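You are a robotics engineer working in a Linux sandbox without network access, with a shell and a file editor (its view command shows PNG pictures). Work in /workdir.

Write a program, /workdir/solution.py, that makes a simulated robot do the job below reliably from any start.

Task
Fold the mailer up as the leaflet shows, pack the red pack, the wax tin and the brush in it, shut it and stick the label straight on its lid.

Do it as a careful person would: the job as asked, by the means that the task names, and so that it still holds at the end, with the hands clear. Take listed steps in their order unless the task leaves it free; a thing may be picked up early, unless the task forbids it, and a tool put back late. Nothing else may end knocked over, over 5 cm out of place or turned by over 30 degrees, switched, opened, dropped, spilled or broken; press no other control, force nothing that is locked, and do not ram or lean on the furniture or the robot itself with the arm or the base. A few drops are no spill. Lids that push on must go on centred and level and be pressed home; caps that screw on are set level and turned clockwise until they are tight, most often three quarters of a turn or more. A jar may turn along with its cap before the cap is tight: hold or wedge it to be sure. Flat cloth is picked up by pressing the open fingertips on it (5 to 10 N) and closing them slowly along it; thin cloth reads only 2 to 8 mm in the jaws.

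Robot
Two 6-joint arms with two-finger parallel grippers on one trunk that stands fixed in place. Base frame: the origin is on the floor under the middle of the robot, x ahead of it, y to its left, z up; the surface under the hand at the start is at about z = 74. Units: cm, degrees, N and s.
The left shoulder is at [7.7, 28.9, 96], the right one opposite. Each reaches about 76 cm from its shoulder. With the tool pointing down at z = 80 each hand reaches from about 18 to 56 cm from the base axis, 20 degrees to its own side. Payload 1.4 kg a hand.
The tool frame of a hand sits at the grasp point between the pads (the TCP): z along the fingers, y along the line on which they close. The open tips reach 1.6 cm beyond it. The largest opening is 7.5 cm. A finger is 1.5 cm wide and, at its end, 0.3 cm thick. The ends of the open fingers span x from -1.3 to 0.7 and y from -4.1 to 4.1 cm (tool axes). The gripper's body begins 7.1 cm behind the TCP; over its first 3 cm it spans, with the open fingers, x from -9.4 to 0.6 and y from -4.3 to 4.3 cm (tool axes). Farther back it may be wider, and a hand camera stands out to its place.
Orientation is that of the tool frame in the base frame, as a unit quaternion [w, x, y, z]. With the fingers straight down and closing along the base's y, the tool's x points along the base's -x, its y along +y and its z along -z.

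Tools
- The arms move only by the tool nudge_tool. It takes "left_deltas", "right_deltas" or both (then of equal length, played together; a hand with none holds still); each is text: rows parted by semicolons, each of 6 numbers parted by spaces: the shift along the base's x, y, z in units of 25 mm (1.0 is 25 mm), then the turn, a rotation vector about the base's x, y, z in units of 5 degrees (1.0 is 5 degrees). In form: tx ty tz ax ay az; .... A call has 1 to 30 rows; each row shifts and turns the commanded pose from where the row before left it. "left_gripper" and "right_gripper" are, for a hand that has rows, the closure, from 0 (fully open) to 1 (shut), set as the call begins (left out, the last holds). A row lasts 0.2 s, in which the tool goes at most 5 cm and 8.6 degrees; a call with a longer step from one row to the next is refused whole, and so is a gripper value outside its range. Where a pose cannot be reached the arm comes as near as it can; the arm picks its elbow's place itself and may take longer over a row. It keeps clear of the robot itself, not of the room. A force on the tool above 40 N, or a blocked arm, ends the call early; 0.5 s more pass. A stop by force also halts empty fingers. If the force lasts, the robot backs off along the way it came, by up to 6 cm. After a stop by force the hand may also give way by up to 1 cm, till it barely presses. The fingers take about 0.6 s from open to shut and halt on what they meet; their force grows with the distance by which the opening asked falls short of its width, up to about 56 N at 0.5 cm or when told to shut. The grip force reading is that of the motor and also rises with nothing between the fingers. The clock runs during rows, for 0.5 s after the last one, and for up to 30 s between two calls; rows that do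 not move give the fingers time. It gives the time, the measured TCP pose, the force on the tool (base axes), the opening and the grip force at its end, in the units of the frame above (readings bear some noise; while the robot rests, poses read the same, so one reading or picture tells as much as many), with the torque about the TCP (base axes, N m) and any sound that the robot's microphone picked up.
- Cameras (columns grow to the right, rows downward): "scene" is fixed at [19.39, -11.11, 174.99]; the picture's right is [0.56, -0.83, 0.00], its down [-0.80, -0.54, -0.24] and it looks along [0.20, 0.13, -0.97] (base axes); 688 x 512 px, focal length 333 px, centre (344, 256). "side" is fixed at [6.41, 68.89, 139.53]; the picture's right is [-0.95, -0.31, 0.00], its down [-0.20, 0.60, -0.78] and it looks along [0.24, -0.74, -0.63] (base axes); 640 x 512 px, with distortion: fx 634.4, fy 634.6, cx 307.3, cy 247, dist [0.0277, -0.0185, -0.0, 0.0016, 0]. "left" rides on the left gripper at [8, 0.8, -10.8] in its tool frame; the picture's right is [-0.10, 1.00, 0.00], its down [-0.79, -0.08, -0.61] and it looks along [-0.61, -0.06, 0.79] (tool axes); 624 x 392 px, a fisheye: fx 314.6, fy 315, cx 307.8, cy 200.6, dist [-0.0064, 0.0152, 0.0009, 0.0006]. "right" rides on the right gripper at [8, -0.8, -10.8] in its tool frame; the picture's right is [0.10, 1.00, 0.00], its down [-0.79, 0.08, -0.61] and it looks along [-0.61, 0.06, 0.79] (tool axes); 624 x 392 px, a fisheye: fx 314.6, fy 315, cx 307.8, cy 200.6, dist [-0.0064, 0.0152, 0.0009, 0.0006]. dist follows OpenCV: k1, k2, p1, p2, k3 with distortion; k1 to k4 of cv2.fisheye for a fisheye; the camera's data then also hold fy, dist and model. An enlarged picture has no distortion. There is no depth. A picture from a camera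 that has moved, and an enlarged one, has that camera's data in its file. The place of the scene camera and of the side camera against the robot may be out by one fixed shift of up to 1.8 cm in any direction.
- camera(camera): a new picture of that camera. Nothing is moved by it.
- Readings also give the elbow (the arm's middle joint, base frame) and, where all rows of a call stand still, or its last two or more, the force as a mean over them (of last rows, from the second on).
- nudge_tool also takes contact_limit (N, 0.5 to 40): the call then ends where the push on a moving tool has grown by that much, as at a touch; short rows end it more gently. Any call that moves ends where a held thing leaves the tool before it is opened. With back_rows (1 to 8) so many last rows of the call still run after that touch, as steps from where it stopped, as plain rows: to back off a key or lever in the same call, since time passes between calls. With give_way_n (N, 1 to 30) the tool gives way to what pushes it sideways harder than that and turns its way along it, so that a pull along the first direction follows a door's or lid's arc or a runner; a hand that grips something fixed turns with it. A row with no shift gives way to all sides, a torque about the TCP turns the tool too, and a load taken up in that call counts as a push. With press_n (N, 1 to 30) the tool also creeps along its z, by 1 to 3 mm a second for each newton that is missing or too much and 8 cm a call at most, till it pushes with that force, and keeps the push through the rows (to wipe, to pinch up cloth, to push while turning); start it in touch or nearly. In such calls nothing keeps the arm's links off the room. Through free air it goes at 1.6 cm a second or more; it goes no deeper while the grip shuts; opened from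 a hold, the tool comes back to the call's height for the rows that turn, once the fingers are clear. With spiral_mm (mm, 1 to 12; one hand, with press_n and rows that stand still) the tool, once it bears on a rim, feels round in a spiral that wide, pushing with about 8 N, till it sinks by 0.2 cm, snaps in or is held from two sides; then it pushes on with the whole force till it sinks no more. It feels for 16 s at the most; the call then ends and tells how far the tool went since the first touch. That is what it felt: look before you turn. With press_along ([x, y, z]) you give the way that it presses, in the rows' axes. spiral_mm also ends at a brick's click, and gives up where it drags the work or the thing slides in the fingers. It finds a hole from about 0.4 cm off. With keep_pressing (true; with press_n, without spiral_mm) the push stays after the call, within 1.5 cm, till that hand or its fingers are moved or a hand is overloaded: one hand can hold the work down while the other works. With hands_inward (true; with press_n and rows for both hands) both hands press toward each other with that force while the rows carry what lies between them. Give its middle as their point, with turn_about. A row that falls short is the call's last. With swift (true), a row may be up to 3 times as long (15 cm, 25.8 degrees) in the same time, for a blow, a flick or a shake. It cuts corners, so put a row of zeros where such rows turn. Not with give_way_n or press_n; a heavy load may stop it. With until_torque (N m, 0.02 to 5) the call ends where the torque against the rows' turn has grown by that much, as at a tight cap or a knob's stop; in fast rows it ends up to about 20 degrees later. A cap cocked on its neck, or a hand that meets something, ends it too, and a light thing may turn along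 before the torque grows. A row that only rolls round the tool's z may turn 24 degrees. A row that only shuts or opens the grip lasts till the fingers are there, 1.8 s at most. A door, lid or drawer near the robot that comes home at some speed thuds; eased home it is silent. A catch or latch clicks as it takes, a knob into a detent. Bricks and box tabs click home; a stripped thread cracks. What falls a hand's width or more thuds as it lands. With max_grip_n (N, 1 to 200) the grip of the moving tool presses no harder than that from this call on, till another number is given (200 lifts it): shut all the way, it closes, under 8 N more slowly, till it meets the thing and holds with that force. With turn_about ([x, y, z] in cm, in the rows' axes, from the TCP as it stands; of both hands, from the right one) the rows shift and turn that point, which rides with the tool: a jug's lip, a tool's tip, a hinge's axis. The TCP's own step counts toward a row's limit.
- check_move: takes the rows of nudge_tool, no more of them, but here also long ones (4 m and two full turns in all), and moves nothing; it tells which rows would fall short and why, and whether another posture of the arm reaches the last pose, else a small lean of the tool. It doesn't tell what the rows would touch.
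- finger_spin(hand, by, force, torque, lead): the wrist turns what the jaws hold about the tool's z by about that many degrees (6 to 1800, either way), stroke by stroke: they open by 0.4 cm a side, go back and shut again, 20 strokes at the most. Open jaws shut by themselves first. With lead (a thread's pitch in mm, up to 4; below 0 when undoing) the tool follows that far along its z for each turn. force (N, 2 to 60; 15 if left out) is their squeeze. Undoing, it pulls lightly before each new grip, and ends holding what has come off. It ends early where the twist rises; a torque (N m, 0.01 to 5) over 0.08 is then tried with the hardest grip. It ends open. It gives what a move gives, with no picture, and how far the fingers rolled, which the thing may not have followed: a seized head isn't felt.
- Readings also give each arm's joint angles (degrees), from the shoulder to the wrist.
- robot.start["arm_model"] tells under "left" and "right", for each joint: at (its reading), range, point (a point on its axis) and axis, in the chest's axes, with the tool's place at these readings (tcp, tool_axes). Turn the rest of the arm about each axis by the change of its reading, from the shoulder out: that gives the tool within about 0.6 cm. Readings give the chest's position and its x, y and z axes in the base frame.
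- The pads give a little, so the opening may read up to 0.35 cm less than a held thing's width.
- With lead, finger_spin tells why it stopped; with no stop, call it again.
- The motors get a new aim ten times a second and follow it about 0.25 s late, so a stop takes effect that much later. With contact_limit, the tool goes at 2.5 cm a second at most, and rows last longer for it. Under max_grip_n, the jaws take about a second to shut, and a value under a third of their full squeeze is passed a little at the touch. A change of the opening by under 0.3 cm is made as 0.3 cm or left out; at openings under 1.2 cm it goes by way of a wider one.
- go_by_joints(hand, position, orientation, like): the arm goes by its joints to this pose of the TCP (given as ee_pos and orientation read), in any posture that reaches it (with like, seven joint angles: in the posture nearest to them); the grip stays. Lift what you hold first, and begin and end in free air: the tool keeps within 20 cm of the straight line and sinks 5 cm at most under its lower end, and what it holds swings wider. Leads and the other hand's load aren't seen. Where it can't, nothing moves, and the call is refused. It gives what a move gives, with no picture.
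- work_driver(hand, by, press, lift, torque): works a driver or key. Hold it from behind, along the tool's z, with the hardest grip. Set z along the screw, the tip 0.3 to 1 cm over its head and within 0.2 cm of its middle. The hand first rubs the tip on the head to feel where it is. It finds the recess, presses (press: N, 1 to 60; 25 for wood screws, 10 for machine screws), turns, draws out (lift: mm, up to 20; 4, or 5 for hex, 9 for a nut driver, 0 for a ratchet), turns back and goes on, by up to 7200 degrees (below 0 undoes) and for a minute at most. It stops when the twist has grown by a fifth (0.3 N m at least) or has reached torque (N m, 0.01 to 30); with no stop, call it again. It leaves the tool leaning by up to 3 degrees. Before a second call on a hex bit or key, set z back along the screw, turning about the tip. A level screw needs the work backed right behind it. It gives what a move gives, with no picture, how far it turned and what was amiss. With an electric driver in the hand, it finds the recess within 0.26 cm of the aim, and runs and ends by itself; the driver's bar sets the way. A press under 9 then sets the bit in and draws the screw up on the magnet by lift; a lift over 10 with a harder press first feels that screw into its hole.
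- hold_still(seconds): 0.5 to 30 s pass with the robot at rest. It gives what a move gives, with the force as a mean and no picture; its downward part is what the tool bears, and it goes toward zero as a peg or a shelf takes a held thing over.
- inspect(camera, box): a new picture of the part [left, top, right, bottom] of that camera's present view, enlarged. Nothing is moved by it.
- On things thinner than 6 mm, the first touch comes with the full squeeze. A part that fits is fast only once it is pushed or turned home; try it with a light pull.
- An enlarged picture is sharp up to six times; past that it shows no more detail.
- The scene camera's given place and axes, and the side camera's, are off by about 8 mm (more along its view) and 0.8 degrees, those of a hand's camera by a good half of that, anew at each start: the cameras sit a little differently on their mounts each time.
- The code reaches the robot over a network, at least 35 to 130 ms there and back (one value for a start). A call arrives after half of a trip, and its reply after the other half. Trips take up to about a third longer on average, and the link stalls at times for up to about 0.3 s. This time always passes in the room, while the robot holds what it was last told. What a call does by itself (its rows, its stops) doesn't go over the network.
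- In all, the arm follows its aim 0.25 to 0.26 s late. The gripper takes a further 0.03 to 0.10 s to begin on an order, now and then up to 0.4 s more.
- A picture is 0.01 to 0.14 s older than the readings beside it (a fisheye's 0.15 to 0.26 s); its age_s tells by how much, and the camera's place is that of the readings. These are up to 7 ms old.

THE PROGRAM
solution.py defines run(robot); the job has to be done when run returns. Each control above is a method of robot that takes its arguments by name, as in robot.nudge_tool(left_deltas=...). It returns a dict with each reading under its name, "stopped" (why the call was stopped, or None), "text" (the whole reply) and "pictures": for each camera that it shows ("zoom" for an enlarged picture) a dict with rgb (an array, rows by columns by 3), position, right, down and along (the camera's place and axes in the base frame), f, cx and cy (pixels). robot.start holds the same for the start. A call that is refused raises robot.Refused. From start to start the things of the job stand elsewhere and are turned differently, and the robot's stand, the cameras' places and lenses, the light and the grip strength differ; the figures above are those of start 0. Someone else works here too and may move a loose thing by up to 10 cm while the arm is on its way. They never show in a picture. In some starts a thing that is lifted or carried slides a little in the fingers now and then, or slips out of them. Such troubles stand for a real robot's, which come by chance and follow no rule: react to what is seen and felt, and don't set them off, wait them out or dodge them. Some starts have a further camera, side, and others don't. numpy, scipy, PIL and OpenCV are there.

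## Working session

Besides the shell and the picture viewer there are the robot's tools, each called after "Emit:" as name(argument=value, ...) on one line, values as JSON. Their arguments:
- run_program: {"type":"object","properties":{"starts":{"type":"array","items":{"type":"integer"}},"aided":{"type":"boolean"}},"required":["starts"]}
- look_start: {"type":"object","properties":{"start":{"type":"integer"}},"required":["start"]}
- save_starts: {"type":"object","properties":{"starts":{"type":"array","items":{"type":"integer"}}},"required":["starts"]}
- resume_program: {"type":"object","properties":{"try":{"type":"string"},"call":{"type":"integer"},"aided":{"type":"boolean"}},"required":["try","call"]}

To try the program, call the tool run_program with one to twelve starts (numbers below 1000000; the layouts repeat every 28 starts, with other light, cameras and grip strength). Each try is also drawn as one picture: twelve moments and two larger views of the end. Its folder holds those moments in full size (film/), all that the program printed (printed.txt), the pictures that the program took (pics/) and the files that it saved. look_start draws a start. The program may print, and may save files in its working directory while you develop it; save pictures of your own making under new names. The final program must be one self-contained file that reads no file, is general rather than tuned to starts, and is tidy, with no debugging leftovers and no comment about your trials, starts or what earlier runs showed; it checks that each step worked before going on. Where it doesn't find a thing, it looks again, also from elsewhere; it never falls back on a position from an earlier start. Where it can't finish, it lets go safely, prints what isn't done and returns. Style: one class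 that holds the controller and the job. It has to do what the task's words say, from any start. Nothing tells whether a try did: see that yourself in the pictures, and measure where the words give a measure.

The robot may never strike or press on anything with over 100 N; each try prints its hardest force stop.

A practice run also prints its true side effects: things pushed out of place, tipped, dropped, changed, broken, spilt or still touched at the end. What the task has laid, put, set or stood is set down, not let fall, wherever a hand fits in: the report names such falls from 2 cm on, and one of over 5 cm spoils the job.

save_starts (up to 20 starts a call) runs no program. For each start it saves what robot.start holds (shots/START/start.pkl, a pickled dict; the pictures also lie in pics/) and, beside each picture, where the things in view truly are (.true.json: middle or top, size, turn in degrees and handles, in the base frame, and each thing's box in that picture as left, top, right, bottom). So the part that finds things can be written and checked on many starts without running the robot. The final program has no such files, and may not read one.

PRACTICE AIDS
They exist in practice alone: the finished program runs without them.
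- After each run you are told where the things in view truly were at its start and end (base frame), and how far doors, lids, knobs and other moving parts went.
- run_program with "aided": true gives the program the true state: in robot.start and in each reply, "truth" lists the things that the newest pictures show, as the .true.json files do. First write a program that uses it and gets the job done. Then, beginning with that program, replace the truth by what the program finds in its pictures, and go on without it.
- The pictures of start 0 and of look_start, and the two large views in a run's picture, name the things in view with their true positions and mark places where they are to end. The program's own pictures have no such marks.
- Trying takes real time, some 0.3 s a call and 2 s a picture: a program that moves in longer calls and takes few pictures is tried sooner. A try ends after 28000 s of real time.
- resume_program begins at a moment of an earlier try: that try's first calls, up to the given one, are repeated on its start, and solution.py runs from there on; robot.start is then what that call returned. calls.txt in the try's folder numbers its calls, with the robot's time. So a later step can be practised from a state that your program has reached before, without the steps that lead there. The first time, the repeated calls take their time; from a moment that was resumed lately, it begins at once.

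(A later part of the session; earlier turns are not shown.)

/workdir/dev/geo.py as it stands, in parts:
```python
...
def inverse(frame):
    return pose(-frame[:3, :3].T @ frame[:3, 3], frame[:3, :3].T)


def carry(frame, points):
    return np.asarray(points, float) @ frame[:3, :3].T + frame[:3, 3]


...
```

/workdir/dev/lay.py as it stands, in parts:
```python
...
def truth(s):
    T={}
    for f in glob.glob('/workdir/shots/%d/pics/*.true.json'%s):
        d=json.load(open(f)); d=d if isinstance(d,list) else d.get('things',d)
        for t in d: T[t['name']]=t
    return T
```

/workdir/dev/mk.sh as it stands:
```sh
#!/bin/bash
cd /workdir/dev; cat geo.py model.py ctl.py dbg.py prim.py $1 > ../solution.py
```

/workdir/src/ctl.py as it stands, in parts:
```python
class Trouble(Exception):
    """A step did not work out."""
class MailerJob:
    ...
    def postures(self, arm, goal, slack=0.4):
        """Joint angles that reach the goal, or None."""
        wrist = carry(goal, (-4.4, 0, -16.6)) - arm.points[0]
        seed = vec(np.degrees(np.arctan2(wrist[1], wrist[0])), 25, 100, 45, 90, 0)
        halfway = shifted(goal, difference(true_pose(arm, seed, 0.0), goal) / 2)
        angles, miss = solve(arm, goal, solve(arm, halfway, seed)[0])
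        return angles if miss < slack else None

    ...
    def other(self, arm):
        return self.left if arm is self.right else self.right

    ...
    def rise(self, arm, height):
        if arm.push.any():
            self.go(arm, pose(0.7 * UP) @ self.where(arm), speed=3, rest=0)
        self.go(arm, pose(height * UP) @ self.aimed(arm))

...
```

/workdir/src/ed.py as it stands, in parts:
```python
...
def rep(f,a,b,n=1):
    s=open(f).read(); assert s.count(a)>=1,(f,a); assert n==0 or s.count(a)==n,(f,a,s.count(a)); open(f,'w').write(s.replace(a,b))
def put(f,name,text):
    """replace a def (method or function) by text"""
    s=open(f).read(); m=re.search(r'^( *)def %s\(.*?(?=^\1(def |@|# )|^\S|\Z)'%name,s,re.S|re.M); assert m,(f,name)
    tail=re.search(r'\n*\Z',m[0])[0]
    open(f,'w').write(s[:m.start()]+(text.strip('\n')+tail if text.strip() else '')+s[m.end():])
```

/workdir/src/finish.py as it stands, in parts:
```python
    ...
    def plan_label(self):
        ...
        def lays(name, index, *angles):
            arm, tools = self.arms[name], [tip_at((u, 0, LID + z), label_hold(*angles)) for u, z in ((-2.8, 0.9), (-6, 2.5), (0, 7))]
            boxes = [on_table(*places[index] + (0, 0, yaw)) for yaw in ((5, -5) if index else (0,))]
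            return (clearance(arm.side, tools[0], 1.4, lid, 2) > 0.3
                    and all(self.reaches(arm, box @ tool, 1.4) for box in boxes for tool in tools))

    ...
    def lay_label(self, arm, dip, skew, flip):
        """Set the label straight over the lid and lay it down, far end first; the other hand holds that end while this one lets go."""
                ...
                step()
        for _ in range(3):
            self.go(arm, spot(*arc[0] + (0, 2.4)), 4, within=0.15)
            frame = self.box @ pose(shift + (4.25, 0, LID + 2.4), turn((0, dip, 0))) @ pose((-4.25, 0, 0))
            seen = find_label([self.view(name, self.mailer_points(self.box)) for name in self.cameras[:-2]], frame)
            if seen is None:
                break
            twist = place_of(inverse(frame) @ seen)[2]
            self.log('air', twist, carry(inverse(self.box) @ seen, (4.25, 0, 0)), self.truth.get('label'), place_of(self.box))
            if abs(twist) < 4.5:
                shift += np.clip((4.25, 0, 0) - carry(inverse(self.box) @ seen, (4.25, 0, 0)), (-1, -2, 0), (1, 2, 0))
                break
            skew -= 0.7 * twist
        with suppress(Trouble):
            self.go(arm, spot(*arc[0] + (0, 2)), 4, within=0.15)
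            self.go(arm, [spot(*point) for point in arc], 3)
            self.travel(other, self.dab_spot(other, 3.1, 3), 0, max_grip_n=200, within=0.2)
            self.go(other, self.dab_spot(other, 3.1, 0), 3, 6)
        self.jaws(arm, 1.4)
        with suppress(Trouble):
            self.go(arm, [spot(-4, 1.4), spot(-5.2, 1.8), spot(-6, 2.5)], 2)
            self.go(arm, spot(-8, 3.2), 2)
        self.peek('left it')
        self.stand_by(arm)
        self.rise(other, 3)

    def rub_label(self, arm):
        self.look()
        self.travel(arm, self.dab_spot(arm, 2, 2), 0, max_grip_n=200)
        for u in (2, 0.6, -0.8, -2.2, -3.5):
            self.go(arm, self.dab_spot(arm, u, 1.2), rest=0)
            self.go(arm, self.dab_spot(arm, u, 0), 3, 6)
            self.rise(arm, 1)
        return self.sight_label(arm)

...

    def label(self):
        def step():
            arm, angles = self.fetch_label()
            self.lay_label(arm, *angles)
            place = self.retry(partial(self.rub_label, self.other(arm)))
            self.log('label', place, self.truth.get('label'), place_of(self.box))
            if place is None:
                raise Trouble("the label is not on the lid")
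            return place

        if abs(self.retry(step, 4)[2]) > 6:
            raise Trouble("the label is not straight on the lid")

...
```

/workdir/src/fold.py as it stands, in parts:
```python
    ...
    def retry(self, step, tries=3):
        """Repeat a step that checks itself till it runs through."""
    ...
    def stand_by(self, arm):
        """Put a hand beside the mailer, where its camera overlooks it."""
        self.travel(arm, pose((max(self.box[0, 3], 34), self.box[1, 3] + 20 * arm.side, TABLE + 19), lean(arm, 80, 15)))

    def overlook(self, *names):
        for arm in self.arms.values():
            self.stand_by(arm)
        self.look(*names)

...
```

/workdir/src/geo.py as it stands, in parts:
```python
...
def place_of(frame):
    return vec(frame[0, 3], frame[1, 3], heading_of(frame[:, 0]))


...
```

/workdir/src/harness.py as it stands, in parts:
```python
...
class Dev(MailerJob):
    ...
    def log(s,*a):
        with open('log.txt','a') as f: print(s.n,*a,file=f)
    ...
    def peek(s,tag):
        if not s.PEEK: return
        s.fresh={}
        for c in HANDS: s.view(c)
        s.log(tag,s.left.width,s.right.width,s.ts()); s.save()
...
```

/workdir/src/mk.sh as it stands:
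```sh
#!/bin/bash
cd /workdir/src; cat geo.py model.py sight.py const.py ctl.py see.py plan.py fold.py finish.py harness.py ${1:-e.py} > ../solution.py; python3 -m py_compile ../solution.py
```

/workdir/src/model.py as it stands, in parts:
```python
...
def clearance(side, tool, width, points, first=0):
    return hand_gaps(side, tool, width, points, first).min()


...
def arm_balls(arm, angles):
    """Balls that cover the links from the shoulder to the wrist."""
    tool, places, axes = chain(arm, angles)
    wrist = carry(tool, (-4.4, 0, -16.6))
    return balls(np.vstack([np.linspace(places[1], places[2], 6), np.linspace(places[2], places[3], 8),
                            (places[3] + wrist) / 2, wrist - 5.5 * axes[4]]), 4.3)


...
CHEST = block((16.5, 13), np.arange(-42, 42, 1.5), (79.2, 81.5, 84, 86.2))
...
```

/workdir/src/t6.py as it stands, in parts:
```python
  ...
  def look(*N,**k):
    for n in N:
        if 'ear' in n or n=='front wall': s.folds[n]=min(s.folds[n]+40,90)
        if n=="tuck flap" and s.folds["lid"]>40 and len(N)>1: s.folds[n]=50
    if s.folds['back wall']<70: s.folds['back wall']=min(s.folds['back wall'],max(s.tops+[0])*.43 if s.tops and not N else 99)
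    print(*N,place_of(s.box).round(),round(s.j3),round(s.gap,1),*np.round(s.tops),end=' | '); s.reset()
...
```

```bash
cd /workdir/src && cat > p_.py <<'E'
from ed import *
put('finish.py','reaches','''
    def reaches(self, arm, tool, width, across=np.inf):
        """Whether an arm gets to a pose with ease, and with its links no farther than `across` on the other arm's side."""
        angles = self.postures(arm, tool, 0.05) if clearance(arm.side, tool, width, CHEST) > 0.7 else None
        return angles is not None and angles[2] < 149 and (-arm.side * arm_balls(arm, angles)[:, 1]).max() < across
''')
rep('finish.py','self.reaches(arm, box @ tool, 1.4) for','self.reaches(arm, box @ tool, 1.4, 11) for')
rep('finish.py','''        self.peek('left it')
        self.stand_by(arm)
        self.rise(other, 3)
''','''        self.peek('left it')
''')
rep('finish.py','''    def rub_label(self, arm):
        self.look()
''','''    def rub_label(self, arm):
        """Press the label on from end to end; gives its place on the lid, or None."""
        self.rise(arm, 3)
        self.stand_by(arm)
        self.overlook()
''')
put('finish.py','label','''
    def label(self):
        for _ in range(4):
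            arm, angles = self.retry(self.fetch_label)
            self.lay_label(arm, *angles)
            place = self.retry(partial(self.rub_label, self.other(arm)))
            self.log('label', place, self.truth.get('label', {}).get('yaw', 0) - self.truth.get('mailer', {}).get('yaw', 0))
            if place is not None:
                break
        if place is None or abs(place[2]) > 6:
            raise Trouble("the label does not lie straight on the lid")
''')
rep('finish.py',"carry(inverse(self.box) @ seen, (4.25, 0, 0)), self.truth.get('label'), place_of(self.box))","carry(inverse(self.box) @ seen, (4.25, 0, 0)))")
E
python3 p_.py; ./mk.sh; cat t6.py dry.py
```

```text
from dry import *
import dry
sys.path.append('/workdir/dev'); from lay import truth
fr=lambda t:on_table(*t['centre'][:2],t['yaw']+90)
print(np.allclose(label_hold(40,-15,-1),turn((0,40,0))@turn((0,0,-15))@turn((-90,0,0))@turn((0,-90,0))@np.diag([-1.,1,-1])))
def mk(n,fast):
    s=Dry(n,fast); T=truth(n);  s.box=fr(T['mailer']); s.things={k:fr(T[k]) for k in ITEMS if k in T}; s.things['label feeder']=fr(T['label'])@pose((4,0,0)); s.things['leaflet']=on_table(61,0,15); s.bare=GRID[...,0]>20; return s
if sys.argv[1]=='l':
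  for n in range(28):
    s=mk(n,True); s.box=on_table(39,-3,0); s.log=lambda *a:print(n,a[1][0],*a[2:6],a[6][2],end=' | ')
    try: s.plan_label()
    except Trouble: print(n,'NONE',end=' | ')
else:
  s=mk(int(sys.argv[1]),False)
  s.anchor=lambda a:setattr(a,"adrift",False); s.view=lambda *a:None; s.sight_feeder=lambda:1; s.truth={}; s.log=lambda *a:print(*a,end=" ") if a[0]=="sight" else 0; s.seat_tabs=lambda a:setattr(s,"clicked",True); s.scan=lambda a:[]; dry.find_thing=lambda v,n,a:s.things[n]; dry.find_label=lambda v,f:f; dry.fit_solid=lambda v,n,p:(s.things[n],1)
  def look(*N,**k):
    for n in N:
        if 'ear' in n or n=='front wall': s.folds[n]=min(s.folds[n]+40,90)
        if n=="tuck flap" and s.folds["lid"]>40 and len(N)>1: s.folds[n]=50
    if s.folds['back wall']<70: s.folds['back wall']=min(s.folds['back wall'],max(s.tops+[0])*.43 if s.tops and not N else 99)
    print(*N,place_of(s.box).round(),round(s.j3),round(s.gap,1),*np.round(s.tops),end=' | '); s.reset()
  s.look=look; s.park(s.left); s.park(s.right)
  try:
    for f in (s.fold_up,s.pack,s.shut,s.label): f(); print(f.__name__,time.process_time())
  except Trouble as e:
    print('\n',e,[f.name for f in traceback.extract_tb(e.__traceback__)])
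    for a in s.arms.values():
        ob=s.obstacles(a); T=s.aimed(a); g=hand_gaps(a.side,T,7.5,ob[:,:3])-ob[:,3]; print(a.aim.round(),T[:3,3],room(a,a.aim,7.5,ob),g.min(),ob[g.argmin()])
import sys,pickle,os; os.chdir('/workdir/tmp')
exec(open('/workdir/solution.py').read())
class Mock:
    class Refused(Exception): pass
    def __init__(s,n): s.start=pickle.load(open(f'/workdir/shots/{n}/start.pkl','rb'))
    def hold_still(s,seconds): return None
PL=block((16.5,14,11),np.arange(-42,42,1.5),(79.2,81.5,84,86.2))
class Dry(MailerJob):
    def __init__(s,n=11,fast=True):
        MailerJob.__init__(s,Mock(n)); s.fast=fast; s.reset()
    def reset(s): s.j3=0; s.gap=9; s.marg=99; s.tops=[]; s.path=[]
    def take(s,r): return r and MailerJob.take(s,r)
    def play(s,aims,push=None,grip=None,within=None,**k):
        for h,A in aims.items():
            a=s.arms[h]; a.aim=a.angles=A[-1]; a.width=max(0,(grip or {}).get(h,a.width)); a.push=(push or {}).get(h,np.zeros(3))
            for q in A[:0:-2]:
                T=true_pose(a,q,0.); s.j3=max(s.j3,q[2]); s.gap=min(s.gap,clearance(a.side,T,a.width,PL)); s.path.append((h,T,a.width,q))
    def travel(s,a,goal,grip=None,*x,**k):
        if not s.fast: return MailerJob.travel(s,a,goal,grip,*x,**k)
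        q=s.postures(a,goal)
        if q is None: raise Trouble('reach %s %s'%(a.name,goal[:3,3]))
        s.play({a.name:[a.aim,q]},grip=None if grip is None else {a.name:grip})
    def reach_of(s,*a): s.tops.append(MailerJob.reach_of(s,*a)); return s.tops[-1]
    def look(s,*a,**k): pass
    log=peek=held=save=has_moved=look
```

```bash
cd /workdir/src && python3 t6.py l
```

```text
True
0 r -1 30 40 54 0.0 | 1 r -1 15 40 40 0.0 | 2 l 1 0 60 40 0.0 | 3 l 1 0 50 40 0.0 | 4 l -1 -15 40 40 -24.0 | 5 l -1 -15 40 40 -24.0 | 6 l 1 -15 40 40 0.0 | 7 l 1 -15 60 40 0.0 | 8 r -1 30 50 54 0.0 | 9 NONE | 10 l -1 -15 40 40 -24.0 | 11 l 1 -15 68 40 0.0 | 12 l 1 -15 40 40 0.0 | 13 l 1 -15 40 40 0.0 | 14 l 1 -30 68 40 0.0 | 15 l 1 -15 60 40 0.0 | 16 l 1 0 50 40 0.0 | 17 l 1 0 50 40 0.0 | 18 r -1 15 40 40 0.0 | 19 l -1 -15 40 40 -24.0 | 20 l 1 -15 50 40 0.0 | 21 l 1 -15 40 40 0.0 | 22 l 1 0 68 40 0.0 | 23 r -1 45 60 68 0.0 | 24 l 1 -15 50 40 0.0 | 25 l -1 -15 40 40 -24.0 | 26 l 1 0 40 40 0.0 | 27 r -1 15 40 40 0.0 | 
```

Emit:
run_program(starts=[0,1,8,13,18,21,22,23,24,25,26,27], aided=true)

```text
start 0: the program ran to its end; ended at 1564 s after 941 calls; force stops 0; side effects: none; picture: runs/130_start0/film.png
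truly, at the start (base frame, cm): mailer middle [31.3, 2.7, 74.1], turned -82.0 degrees; red pack middle [22.1, -24.4, 74.8], turned 34.0 degrees; mailer inside top [31.7, 2.7, 74.3], turned -82.0 degrees; wax tin middle [34.6, -27.1, 74.8], turned -168.0 degrees; brush middle [54.7, -16.7, 74.9], turned -5.0 degrees; label middle [38.3, 32.6, 81.5], turned -88.0 degrees; mailer right inner wall middle [34.1, -17.0, 74.1], turned to 0.0 degrees (shut 90.0, open 0.0); mailer left outer wall middle [29.5, 15.6, 74.1], turned to -0.0 degrees (shut 90.0, open 0.0); mailer right wall top middle [33.6, -13.6, 74.1], turned to 0.0 degrees (shut 90.0, open 0.0); mailer left wall top middle [29.0, 19.0, 74.1], turned to 0.0 degrees (shut 90.0, open 0.0); mailer left back ear middle [38.2, 15.8, 74.1], turned to 0.0 degrees (shut 90.0, open 0.0); mailer right outer wall middle [33.1, -10.2, 74.1], turned to -0.0 degrees (shut 90.0, open 0.0); mailer left front ear middle [21.1, 13.3, 74.1], turned to -0.0 degrees (shut 90.0, open 0.0); mailer left inner wall middle [28.6, 22.4, 74.1], turned to 0.0 degrees (shut 90.0, open 0.0); mailer back wall middle [40.1, 3.9, 74.1], turned to -0.0 degrees (shut 90.0, open 0.0); mailer right front ear middle [24.4, -10.4, 74.1], turned to -0.0 degrees (shut 90.0, open 0.0)
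truly, at the end (base frame, cm): mailer middle [41.9, -5.8, 74.1], turned -90.0 degrees; red pack middle [41.6, -0.5, 75.1], turned 92.0 degrees; mailer inside top [42.3, -5.8, 74.3], turned -90.0 degrees; wax tin middle [42.2, -5.3, 75.1], turned 90.0 degrees; brush middle [41.5, -10.6, 75.2], turned -90.0 degrees; label middle [42.2, -5.6, 80.4], turned -89.0 degrees; label feeder middle [42.1, 33.1, 77.7], turned -91.0 degrees; mailer right wall top middle [41.9, -15.4, 80.5], turned to 81.7 degrees (shut 90.0, open 0.0); mailer right front ear middle [38.7, -15.3, 77.2], turned to 89.5 degrees (shut 90.0, open 0.0); mailer right outer wall middle [41.9, -15.7, 77.3], turned to 89.6 degrees (shut 90.0, open 0.0); mailer right inner wall middle [41.9, -15.0, 77.5], turned to 97.6 degrees (shut 90.0, open 0.0); mailer right lid wing middle [42.0, -14.0, 78.0], turned to 103.3 degrees (shut 90.0, open 0.0); mailer right back ear middle [45.0, -15.3, 77.1], turned to 89.5 degrees (shut 90.0, open 0.0); mailer lid middle [41.9, -5.8, 80.2], turned to 91.2 degrees (shut 90.0, open 0.0); mailer front wall middle [36.2, -5.8, 77.3], turned to 89.2 degrees (shut 90.0, open 0.0); mailer tuck flap middle [36.5, -5.8, 77.2], turned to 88.4 degrees (shut 90.0, open 0.0)
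truly, parts that move: mailer right inner wall turns from 90 (shut) to 0 (open) degrees: 0 at the start, 0 to 110.6 on the way, 97.6 at the end; mailer left outer wall turns from 90 (shut) to 0 (open) degrees: -0 at the start, -0 to 90.4 on the way, 89.6 at the end; mailer right wall top turns from 90 (shut) to 0 (open) degrees: 0 at the start, 0 to 99.2 on the way, 81.7 at the end; mailer left wall top turns from 90 (shut) to 0 (open) degrees: 0 at the start, 0 to 99.5 on the way, 80.8 at the end; mailer left back ear turns from 90 (shut) to 0 (open) degrees: 0 at the start, -0.1 to 168.9 on the way, 89.5 at the end; mailer right outer wall turns from 90 (shut) to 0 (open) degrees: -0 at the start, -0.1 to 90.5 on the way, 89.6 at the end; mailer left front ear turns from 90 (shut) to 0 (open) degrees: -0 at the start, -21.4 to 172 on the way, 89.5 at the end; mailer left inner wall turns from 90 (shut) to 0 (open) degrees: 0 at the start, 0 to 107.8 on the way, 98.5 at the end
941 1896
{'nudge_tool': 1563.8, 'camera': 142.3, 'inspect': 28.4, 'go_by_joints': 55.6} 66

start 1: the program ran to its end; ended at 1866 s after 1026 calls; force stops 0; side effects: none; picture: runs/130_start1/film.png
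truly, at the start (base frame, cm): mailer middle [26.6, -4.7, 74.1], turned -121.0 degrees; red pack middle [24.3, -34.8, 74.8], turned -85.0 degrees; mailer inside top [27.0, -4.9, 74.3], turned -121.0 degrees; wax tin middle [34.0, -39.0, 74.8], turned -96.0 degrees; brush middle [49.6, -31.2, 74.9], turned 109.0 degrees; label middle [43.6, 18.7, 81.5], turned -90.0 degrees; mailer left outer wall middle [33.3, 6.5, 74.1], turned to -0.0 degrees (shut 90.0, open 0.0); mailer front wall middle [19.1, -0.2, 74.1], turned to 0.0 degrees (shut 90.0, open 0.0); mailer left front ear middle [25.3, 10.1, 74.1], turned to -0.0 degrees (shut 90.0, open 0.0); mailer left wall top middle [35.1, 9.5, 74.1], turned to 0.0 degrees (shut 90.0, open 0.0); mailer back wall middle [34.2, -9.2, 74.1], turned to -0.0 degrees (shut 90.0, open 0.0); mailer left back ear middle [40.2, 1.2, 74.1], turned to 0.0 degrees (shut 90.0, open 0.0); mailer right lid wing middle [36.0, -23.1, 74.1], turned to 0.0 degrees (shut 90.0, open 0.0); mailer left inner wall middle [36.8, 12.4, 74.1], turned to 0.0 degrees (shut 90.0, open 0.0); mailer right back ear middle [27.9, -19.4, 74.1], turned to 0.0 degrees (shut 90.0, open 0.0); mailer right front ear middle [13.0, -10.5, 74.1], turned to -0.0 degrees (shut 90.0, open 0.0)
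truly, at the end (base frame, cm): mailer middle [40.7, -3.8, 74.1], turned -87.0 degrees; red pack middle [40.0, 1.4, 75.1], turned -86.0 degrees; mailer inside top [41.1, -3.8, 74.3], turned -87.0 degrees; wax tin middle [40.6, -3.5, 75.1], turned -1.0 degrees; brush middle [40.6, -8.9, 75.2], turned 92.0 degrees; label middle [40.5, -4.5, 80.4], turned -96.0 degrees; mailer right wall top middle [41.2, -13.3, 80.5], turned to 86.6 degrees (shut 90.0, open 0.0); label feeder middle [47.7, 18.7, 77.7], turned -90.0 degrees; mailer right outer wall middle [41.2, -13.6, 77.3], turned to 89.6 degrees (shut 90.0, open 0.0); mailer right inner wall middle [41.2, -12.9, 77.4], turned to 92.7 degrees (shut 90.0, open 0.0); mailer right lid wing middle [41.2, -11.9, 78.0], turned to 103.3 degrees (shut 90.0, open 0.0); mailer right back ear middle [44.3, -13.1, 77.1], turned to 89.5 degrees (shut 90.0, open 0.0); mailer left wall top middle [40.1, 5.7, 80.5], turned to 85.7 degrees (shut 90.0, open 0.0); mailer left front ear middle [36.9, 5.5, 77.2], turned to 89.5 degrees (shut 90.0, open 0.0); mailer left outer wall middle [40.1, 6.1, 77.3], turned to 89.6 degrees (shut 90.0, open 0.0); mailer left inner wall middle [40.1, 5.3, 77.4], turned to 93.6 degrees (shut 90.0, open 0.0)
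truly, parts that move: mailer left outer wall turns from 90 (shut) to 0 (open) degrees: -0 at the start, -0.2 to 90.5 on the way, 89.6 at the end; mailer front wall turns from 90 (shut) to 0 (open) degrees: 0 at the start, 0 to 146.7 on the way, 89.2 at the end; mailer left front ear turns from 90 (shut) to 0 (open) degrees: -0 at the start, -27.9 to 172 on the way, 89.5 at the end; mailer left wall top turns from 90 (shut) to 0 (open) degrees: 0 at the start, 0 to 99.5 on the way, 85.7 at the end; mailer back wall turns from 90 (shut) to 0 (open) degrees: -0 at the start, -0 to 91.2 on the way, 91.2 at the end; mailer left back ear turns from 90 (shut) to 0 (open) degrees: 0 at the start, 0 to 170.5 on the way, 89.5 at the end; mailer right lid wing turns from 90 (shut) to 0 (open) degrees: 0 at the start, -1.9 to 172 on the way, 103.3 at the end; mailer left inner wall turns from 90 (shut) to 0 (open) degrees: 0 at the start, 0 to 103.2 on the way, 93.6 at the end
Stopped: the label does not lie straight on the lid. Not done: labelling it.
1026 2484
{'nudge_tool': 1680.7, 'camera': 138.3, 'inspect': 28.0, 'go_by_joints': 55.9, 'tr': 1} 532

start 8: the program ran to its end; ended at 1835 s after 1103 calls; force stops 0; side effects: none; picture: runs/130_start8/film.png
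truly, at the start (base frame, cm): mailer middle [31.3, -2.1, 74.1], turned -85.0 degrees; red pack middle [41.9, -36.7, 74.8], turned -30.0 degrees; mailer inside top [31.7, -2.1, 74.3], turned -85.0 degrees; wax tin middle [25.7, -36.4, 74.8], turned -136.0 degrees; brush middle [49.5, -27.4, 74.9], turned 27.0 degrees; label middle [33.0, 30.7, 81.5], turned -91.0 degrees; mailer left outer wall middle [30.3, 10.8, 74.1], turned to -0.0 degrees (shut 90.0, open 0.0); mailer left front ear middle [21.7, 9.1, 74.1], turned to -0.0 degrees (shut 90.0, open 0.0); mailer front wall middle [22.6, -2.8, 74.1], turned to 0.0 degrees (shut 90.0, open 0.0); mailer left wall top middle [30.0, 14.3, 74.1], turned to 0.0 degrees (shut 90.0, open 0.0); mailer left back ear middle [39.0, 10.5, 74.1], turned to 0.0 degrees (shut 90.0, open 0.0); mailer left inner wall middle [29.7, 17.7, 74.1], turned to 0.0 degrees (shut 90.0, open 0.0); mailer back wall middle [40.1, -1.4, 74.1], turned to -0.0 degrees (shut 90.0, open 0.0); mailer right front ear middle [23.6, -14.8, 74.1], turned to -0.0 degrees (shut 90.0, open 0.0); mailer right outer wall middle [32.3, -15.1, 74.1], turned to -0.0 degrees (shut 90.0, open 0.0); mailer left lid wing middle [47.9, 10.3, 74.1], turned to 0.0 degrees (shut 90.0, open 0.0)
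truly, at the end (base frame, cm): mailer middle [42.4, -6.5, 74.1], turned -92.0 degrees; red pack middle [42.7, -1.1, 75.1], turned -93.0 degrees; mailer inside top [42.8, -6.5, 74.3], turned -92.0 degrees; wax tin middle [42.5, -6.0, 75.1], turned 149.0 degrees; brush middle [41.9, -11.4, 75.2], turned 88.0 degrees; label middle [42.1, -6.3, 80.4], turned -93.0 degrees; label feeder middle [37.0, 30.6, 77.7], turned -91.0 degrees; mailer right wall top middle [42.1, -16.0, 80.5], turned to 82.8 degrees (shut 90.0, open 0.0); mailer right front ear middle [38.9, -15.9, 77.2], turned to 89.5 degrees (shut 90.0, open 0.0); mailer right outer wall middle [42.1, -16.3, 77.3], turned to 89.6 degrees (shut 90.0, open 0.0); mailer right inner wall middle [42.1, -15.6, 77.4], turned to 96.5 degrees (shut 90.0, open 0.0); mailer right lid wing middle [42.2, -14.7, 78.0], turned to 103.3 degrees (shut 90.0, open 0.0); mailer right back ear middle [45.2, -16.1, 77.1], turned to 89.5 degrees (shut 90.0, open 0.0); mailer lid middle [42.4, -6.5, 80.2], turned to 91.2 degrees (shut 90.0, open 0.0); mailer front wall middle [36.7, -6.3, 77.3], turned to 89.2 degrees (shut 90.0, open 0.0); mailer tuck flap middle [37.0, -6.3, 77.2], turned to 88.4 degrees (shut 90.0, open 0.0)
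truly, parts that move: mailer left outer wall turns from 90 (shut) to 0 (open) degrees: -0 at the start, -0.2 to 90.4 on the way, 89.6 at the end; mailer left front ear turns from 90 (shut) to 0 (open) degrees: -0 at the start, -27.9 to 172 on the way, 89.5 at the end; mailer front wall turns from 90 (shut) to 0 (open) degrees: 0 at the start, 0 to 146.7 on the way, 89.2 at the end; mailer left wall top turns from 90 (shut) to 0 (open) degrees: 0 at the start, -0.1 to 99 on the way, 80.7 at the end; mailer left back ear turns from 90 (shut) to 0 (open) degrees: 0 at the start, 0 to 170.9 on the way, 89.5 at the end; mailer left inner wall turns from 90 (shut) to 0 (open) degrees: 0 at the start, -0.2 to 107.5 on the way, 98.5 at the end; mailer back wall turns from 90 (shut) to 0 (open) degrees: -0 at the start, -0 to 91.2 on the way, 91.2 at the end; mailer right front ear turns from 90 (shut) to 0 (open) degrees: -0 at the start, -27.9 to 172 on the way, 89.5 at the end
1103 2124
{'nudge_tool': 1774.1, 'camera': 156.1, 'inspect': 33.6, 'go_by_joints': 64.0, 'tr': 1} 75

start 13: the program ran to its end; ended at 1212 s after 743 calls; force stops 0; side effects: none; picture: runs/130_start13/film.png
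truly, at the start (base frame, cm): mailer middle [38.2, 1.7, 74.1], turned -63.0 degrees; red pack middle [37.6, -28.2, 74.8], turned 65.0 degrees; mailer inside top [38.6, 1.8, 74.3], turned -63.0 degrees; wax tin middle [50.3, -29.4, 74.8], turned -32.0 degrees; brush middle [62.6, -26.1, 74.9], turned 84.0 degrees; label middle [56.5, 32.0, 81.5], turned -54.0 degrees; mailer left outer wall middle [32.3, 13.2, 74.1], turned to -0.0 degrees (shut 90.0, open 0.0); mailer left front ear middle [25.1, 8.4, 74.1], turned to -0.0 degrees (shut 90.0, open 0.0); mailer left wall top middle [30.7, 16.3, 74.1], turned to 0.0 degrees (shut 90.0, open 0.0); mailer left inner wall middle [29.2, 19.4, 74.1], turned to 0.0 degrees (shut 90.0, open 0.0); mailer front wall middle [30.4, -2.3, 74.1], turned to 0.0 degrees (shut 90.0, open 0.0); mailer left back ear middle [40.5, 16.3, 74.1], turned to 0.0 degrees (shut 90.0, open 0.0); mailer right front ear middle [36.0, -13.0, 74.1], turned to -0.0 degrees (shut 90.0, open 0.0); mailer back wall middle [46.1, 5.7, 74.1], turned to -0.0 degrees (shut 90.0, open 0.0); mailer right inner wall middle [47.3, -16.1, 74.1], turned to 0.0 degrees (shut 90.0, open 0.0); mailer right wall top middle [45.8, -13.0, 74.1], turned to 0.0 degrees (shut 90.0, open 0.0)
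truly, at the end (base frame, cm): mailer middle [39.5, -7.3, 74.1], turned -85.0 degrees; red pack middle [39.1, -1.8, 75.1], turned 97.0 degrees; mailer inside top [39.9, -7.2, 74.3], turned -85.0 degrees; wax tin middle [39.7, -6.7, 75.1], turned -33.0 degrees; brush middle [40.5, -12.0, 75.2], turned 94.0 degrees; label middle [39.1, -7.6, 80.4], turned -84.0 degrees; mailer right wall top middle [40.4, -16.8, 80.5], turned to 82.2 degrees (shut 90.0, open 0.0); mailer right front ear middle [37.3, -17.0, 77.2], turned to 89.5 degrees (shut 90.0, open 0.0); mailer right outer wall middle [40.5, -17.1, 77.3], turned to 89.6 degrees (shut 90.0, open 0.0); mailer right inner wall middle [40.4, -16.4, 77.4], turned to 97.1 degrees (shut 90.0, open 0.0); mailer right lid wing middle [40.4, -15.4, 78.0], turned to 103.3 degrees (shut 90.0, open 0.0); mailer right back ear middle [43.5, -16.5, 77.1], turned to 89.5 degrees (shut 90.0, open 0.0); label feeder middle [59.7, 34.4, 77.7], turned -54.0 degrees; mailer front wall middle [33.9, -7.8, 77.3], turned to 89.2 degrees (shut 90.0, open 0.0); mailer lid middle [39.6, -7.3, 80.2], turned to 91.2 degrees (shut 90.0, open 0.0); mailer tuck flap middle [34.2, -7.8, 77.2], turned to 88.4 degrees (shut 90.0, open 0.0)
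truly, parts that move: mailer left outer wall turns from 90 (shut) to 0 (open) degrees: -0 at the start, -0 to 90.5 on the way, 89.6 at the end; mailer left front ear turns from 90 (shut) to 0 (open) degrees: -0 at the start, -44.2 to 172 on the way, 89.5 at the end; mailer left wall top turns from 90 (shut) to 0 (open) degrees: 0 at the start, 0 to 99.4 on the way, 84.8 at the end; mailer left inner wall turns from 90 (shut) to 0 (open) degrees: 0 at the start, 0 to 106.8 on the way, 94.5 at the end; mailer front wall turns from 90 (shut) to 0 (open) degrees: 0 at the start, 0 to 151 on the way, 89.2 at the end; mailer left back ear turns from 90 (shut) to 0 (open) degrees: 0 at the start, 0 to 169.6 on the way, 89.5 at the end; mailer right front ear turns from 90 (shut) to 0 (open) degrees: -0 at the start, -44.2 to 172 on the way, 89.5 at the end; mailer back wall turns from 90 (shut) to 0 (open) degrees: -0 at the start, -0 to 91.2 on the way, 91.2 at the end
743 1469
{'nudge_tool': 1217.8, 'camera': 111.9, 'inspect': 22.7, 'go_by_joints': 37.3} 50

start 18: the program ran to its end; ended at 1505 s after 869 calls; force stops 0; side effects: none; picture: runs/130_start18/film.png
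truly, at the start (base frame, cm): mailer middle [22.3, -2.9, 74.1], turned -100.0 degrees; red pack middle [41.8, -22.2, 74.8], turned 131.0 degrees; mailer inside top [22.7, -2.9, 74.3], turned -100.0 degrees; wax tin middle [30.6, -28.8, 74.8], turned 38.0 degrees; brush middle [40.4, -34.5, 74.9], turned -9.0 degrees; label middle [39.9, 27.7, 81.5], turned -55.0 degrees; mailer left back ear middle [32.9, 7.4, 74.1], turned to 0.0 degrees (shut 90.0, open 0.0); mailer back wall middle [31.0, -4.4, 74.1], turned to -0.0 degrees (shut 90.0, open 0.0); mailer left outer wall middle [24.6, 9.9, 74.1], turned to -0.0 degrees (shut 90.0, open 0.0); mailer right inner wall middle [18.8, -22.5, 74.1], turned to 0.0 degrees (shut 90.0, open 0.0); mailer left wall top middle [25.2, 13.4, 74.1], turned to 0.0 degrees (shut 90.0, open 0.0); mailer right back ear middle [28.7, -16.2, 74.1], turned to 0.0 degrees (shut 90.0, open 0.0); mailer right wall top middle [19.4, -19.1, 74.1], turned to 0.0 degrees (shut 90.0, open 0.0); mailer left front ear middle [15.9, 10.5, 74.1], turned to -0.0 degrees (shut 90.0, open 0.0); mailer front wall middle [13.6, -1.3, 74.1], turned to 0.0 degrees (shut 90.0, open 0.0); mailer left inner wall middle [25.8, 16.7, 74.1], turned to 0.0 degrees (shut 90.0, open 0.0)
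truly, at the end (base frame, cm): mailer middle [38.7, -3.7, 74.1], turned -93.0 degrees; red pack middle [39.2, 0.4, 75.1], turned 88.0 degrees; mailer inside top [39.1, -3.7, 74.3], turned -93.0 degrees; wax tin middle [52.3, -46.2, 74.8], turned 114.0 degrees; brush middle [62.6, -46.3, 74.9], turned 76.0 degrees; label middle [39.9, 27.7, 81.5], turned -55.0 degrees; label feeder middle [43.2, 30.1, 77.7], turned -55.0 degrees; mailer right lid wing middle [43.9, -15.0, 86.0], turned to 0.0 degrees (shut 90.0, open 0.0); mailer right wall top middle [38.1, -13.2, 80.5], turned to 85.6 degrees (shut 90.0, open 0.0); mailer right outer wall middle [38.1, -13.5, 77.3], turned to 89.6 degrees (shut 90.0, open 0.0); mailer right inner wall middle [38.2, -12.8, 77.4], turned to 93.8 degrees (shut 90.0, open 0.0); mailer right back ear middle [41.3, -13.4, 77.2], turned to 89.5 degrees (shut 90.0, open 0.0); mailer left lid wing middle [45.1, 7.0, 86.0], turned to 0.0 degrees (shut 90.0, open 0.0); mailer tuck flap middle [44.7, -4.0, 94.2], turned to -0.0 degrees (shut 90.0, open 0.0); mailer left wall top middle [39.2, 5.8, 80.5], turned to 80.7 degrees (shut 90.0, open 0.0); mailer left front ear middle [36.0, 6.0, 77.2], turned to 89.5 degrees (shut 90.0, open 0.0)
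truly, parts that move: mailer left back ear turns from 90 (shut) to 0 (open) degrees: 0 at the start, 0 to 172 on the way, 89.5 at the end; mailer back wall turns from 90 (shut) to 0 (open) degrees: -0 at the start, -0.1 to 89.3 on the way, 89.3 at the end; mailer left outer wall turns from 90 (shut) to 0 (open) degrees: -0 at the start, -0.1 to 90.4 on the way, 89.6 at the end; mailer right inner wall turns from 90 (shut) to 0 (open) degrees: 0 at the start, 0 to 102.3 on the way, 93.8 at the end; mailer left wall top turns from 90 (shut) to 0 (open) degrees: 0 at the start, -0.1 to 98.8 on the way, 80.7 at the end; mailer right back ear turns from 90 (shut) to 0 (open) degrees: 0 at the start, 0 to 169.7 on the way, 89.5 at the end; mailer right wall top turns from 90 (shut) to 0 (open) degrees: 0 at the start, 0 to 99.3 on the way, 85.6 at the end; mailer left front ear turns from 90 (shut) to 0 (open) degrees: -0 at the start, -19 to 172 on the way, 89.5 at the end
Stopped: the mailer cannot be made out. Not done: packing it, shutting it, labelling it.
869 1664
{'nudge_tool': 1358.0, 'camera': 123.2, 'inspect': 26.1, 'go_by_joints': 57.4, 'tr': 2} 69

start 21: the program ran to its end; ended at 1323 s after 754 calls; force stops 0; side effects: none; picture: runs/130_start21/film.png
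truly, at the start (base frame, cm): mailer middle [37.6, 8.9, 74.1], turned -116.0 degrees; red pack middle [53.5, -22.2, 74.8], turned 12.0 degrees; mailer inside top [38.0, 8.7, 74.3], turned -116.0 degrees; wax tin middle [36.9, -20.5, 74.8], turned -5.0 degrees; brush middle [25.3, -22.8, 74.9], turned 103.0 degrees; label middle [49.2, 37.7, 81.5], turned -97.0 degrees; mailer front wall middle [29.8, 12.8, 74.1], turned to 0.0 degrees (shut 90.0, open 0.0); mailer right inner wall middle [28.8, -9.0, 74.1], turned to 0.0 degrees (shut 90.0, open 0.0); mailer right front ear middle [24.5, 2.0, 74.1], turned to -0.0 degrees (shut 90.0, open 0.0); mailer right wall top middle [30.3, -5.9, 74.1], turned to 0.0 degrees (shut 90.0, open 0.0); mailer left front ear middle [35.2, 23.5, 74.1], turned to -0.0 degrees (shut 90.0, open 0.0); mailer right back ear middle [40.1, -5.7, 74.1], turned to 0.0 degrees (shut 90.0, open 0.0); mailer right outer wall middle [31.8, -2.8, 74.1], turned to -0.0 degrees (shut 90.0, open 0.0); mailer back wall middle [45.5, 5.0, 74.1], turned to -0.0 degrees (shut 90.0, open 0.0); mailer left outer wall middle [43.4, 20.5, 74.1], turned to -0.0 degrees (shut 90.0, open 0.0); mailer right lid wing middle [48.4, -8.8, 74.1], turned to 0.0 degrees (shut 90.0, open 0.0)
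truly, at the end (base frame, cm): mailer middle [41.3, -5.2, 74.1], turned -90.0 degrees; red pack middle [41.2, -0.2, 75.1], turned -87.0 degrees; mailer inside top [41.7, -5.2, 74.3], turned -90.0 degrees; wax tin middle [42.1, -4.9, 75.1], turned -6.0 degrees; brush middle [41.6, -10.1, 75.2], turned 91.0 degrees; label middle [41.9, -5.4, 80.5], turned -89.0 degrees; label feeder middle [53.2, 37.2, 77.7], turned -97.0 degrees; mailer right wall top middle [41.4, -14.8, 80.5], turned to 84.4 degrees (shut 90.0, open 0.0); mailer right front ear middle [38.2, -14.8, 77.2], turned to 89.5 degrees (shut 90.0, open 0.0); mailer right outer wall middle [41.4, -15.1, 77.3], turned to 89.6 degrees (shut 90.0, open 0.0); mailer right inner wall middle [41.4, -14.4, 77.4], turned to 94.9 degrees (shut 90.0, open 0.0); mailer right lid wing middle [41.5, -13.4, 78.0], turned to 103.3 degrees (shut 90.0, open 0.0); mailer right back ear middle [44.5, -14.7, 77.1], turned to 89.5 degrees (shut 90.0, open 0.0); mailer lid middle [41.4, -5.2, 80.2], turned to 91.2 degrees (shut 90.0, open 0.0); mailer front wall middle [35.7, -5.3, 77.3], turned to 89.2 degrees (shut 90.0, open 0.0); mailer tuck flap middle [36.0, -5.3, 77.2], turned to 88.4 degrees (shut 90.0, open 0.0)
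truly, parts that move: mailer front wall turns from 90 (shut) to 0 (open) degrees: 0 at the start, 0 to 145.5 on the way, 89.2 at the end; mailer right inner wall turns from 90 (shut) to 0 (open) degrees: 0 at the start, 0 to 97.6 on the way, 94.9 at the end; mailer right front ear turns from 90 (shut) to 0 (open) degrees: -0 at the start, -25.1 to 172 on the way, 89.5 at the end; mailer right wall top turns from 90 (shut) to 0 (open) degrees: 0 at the start, -0.1 to 99.4 on the way, 84.4 at the end; mailer left front ear turns from 90 (shut) to 0 (open) degrees: -0 at the start, -25.1 to 172 on the way, 89.5 at the end; mailer right back ear turns from 90 (shut) to 0 (open) degrees: 0 at the start, 0 to 168.9 on the way, 89.5 at the end; mailer right outer wall turns from 90 (shut) to 0 (open) degrees: -0 at the start, -0 to 90.5 on the way, 89.6 at the end; mailer back wall turns from 90 (shut) to 0 (open) degrees: -0 at the start, -0 to 91.2 on the way, 91.2 at the end
754 1562
{'nudge_tool': 1275.6, 'camera': 126.7, 'tr': 1, 'inspect': 27.8, 'go_by_joints': 41.8} 58

start 22: the program ran to its end; ended at 1348 s after 775 calls; force stops 0; side effects: none; picture: runs/130_start22/film.png
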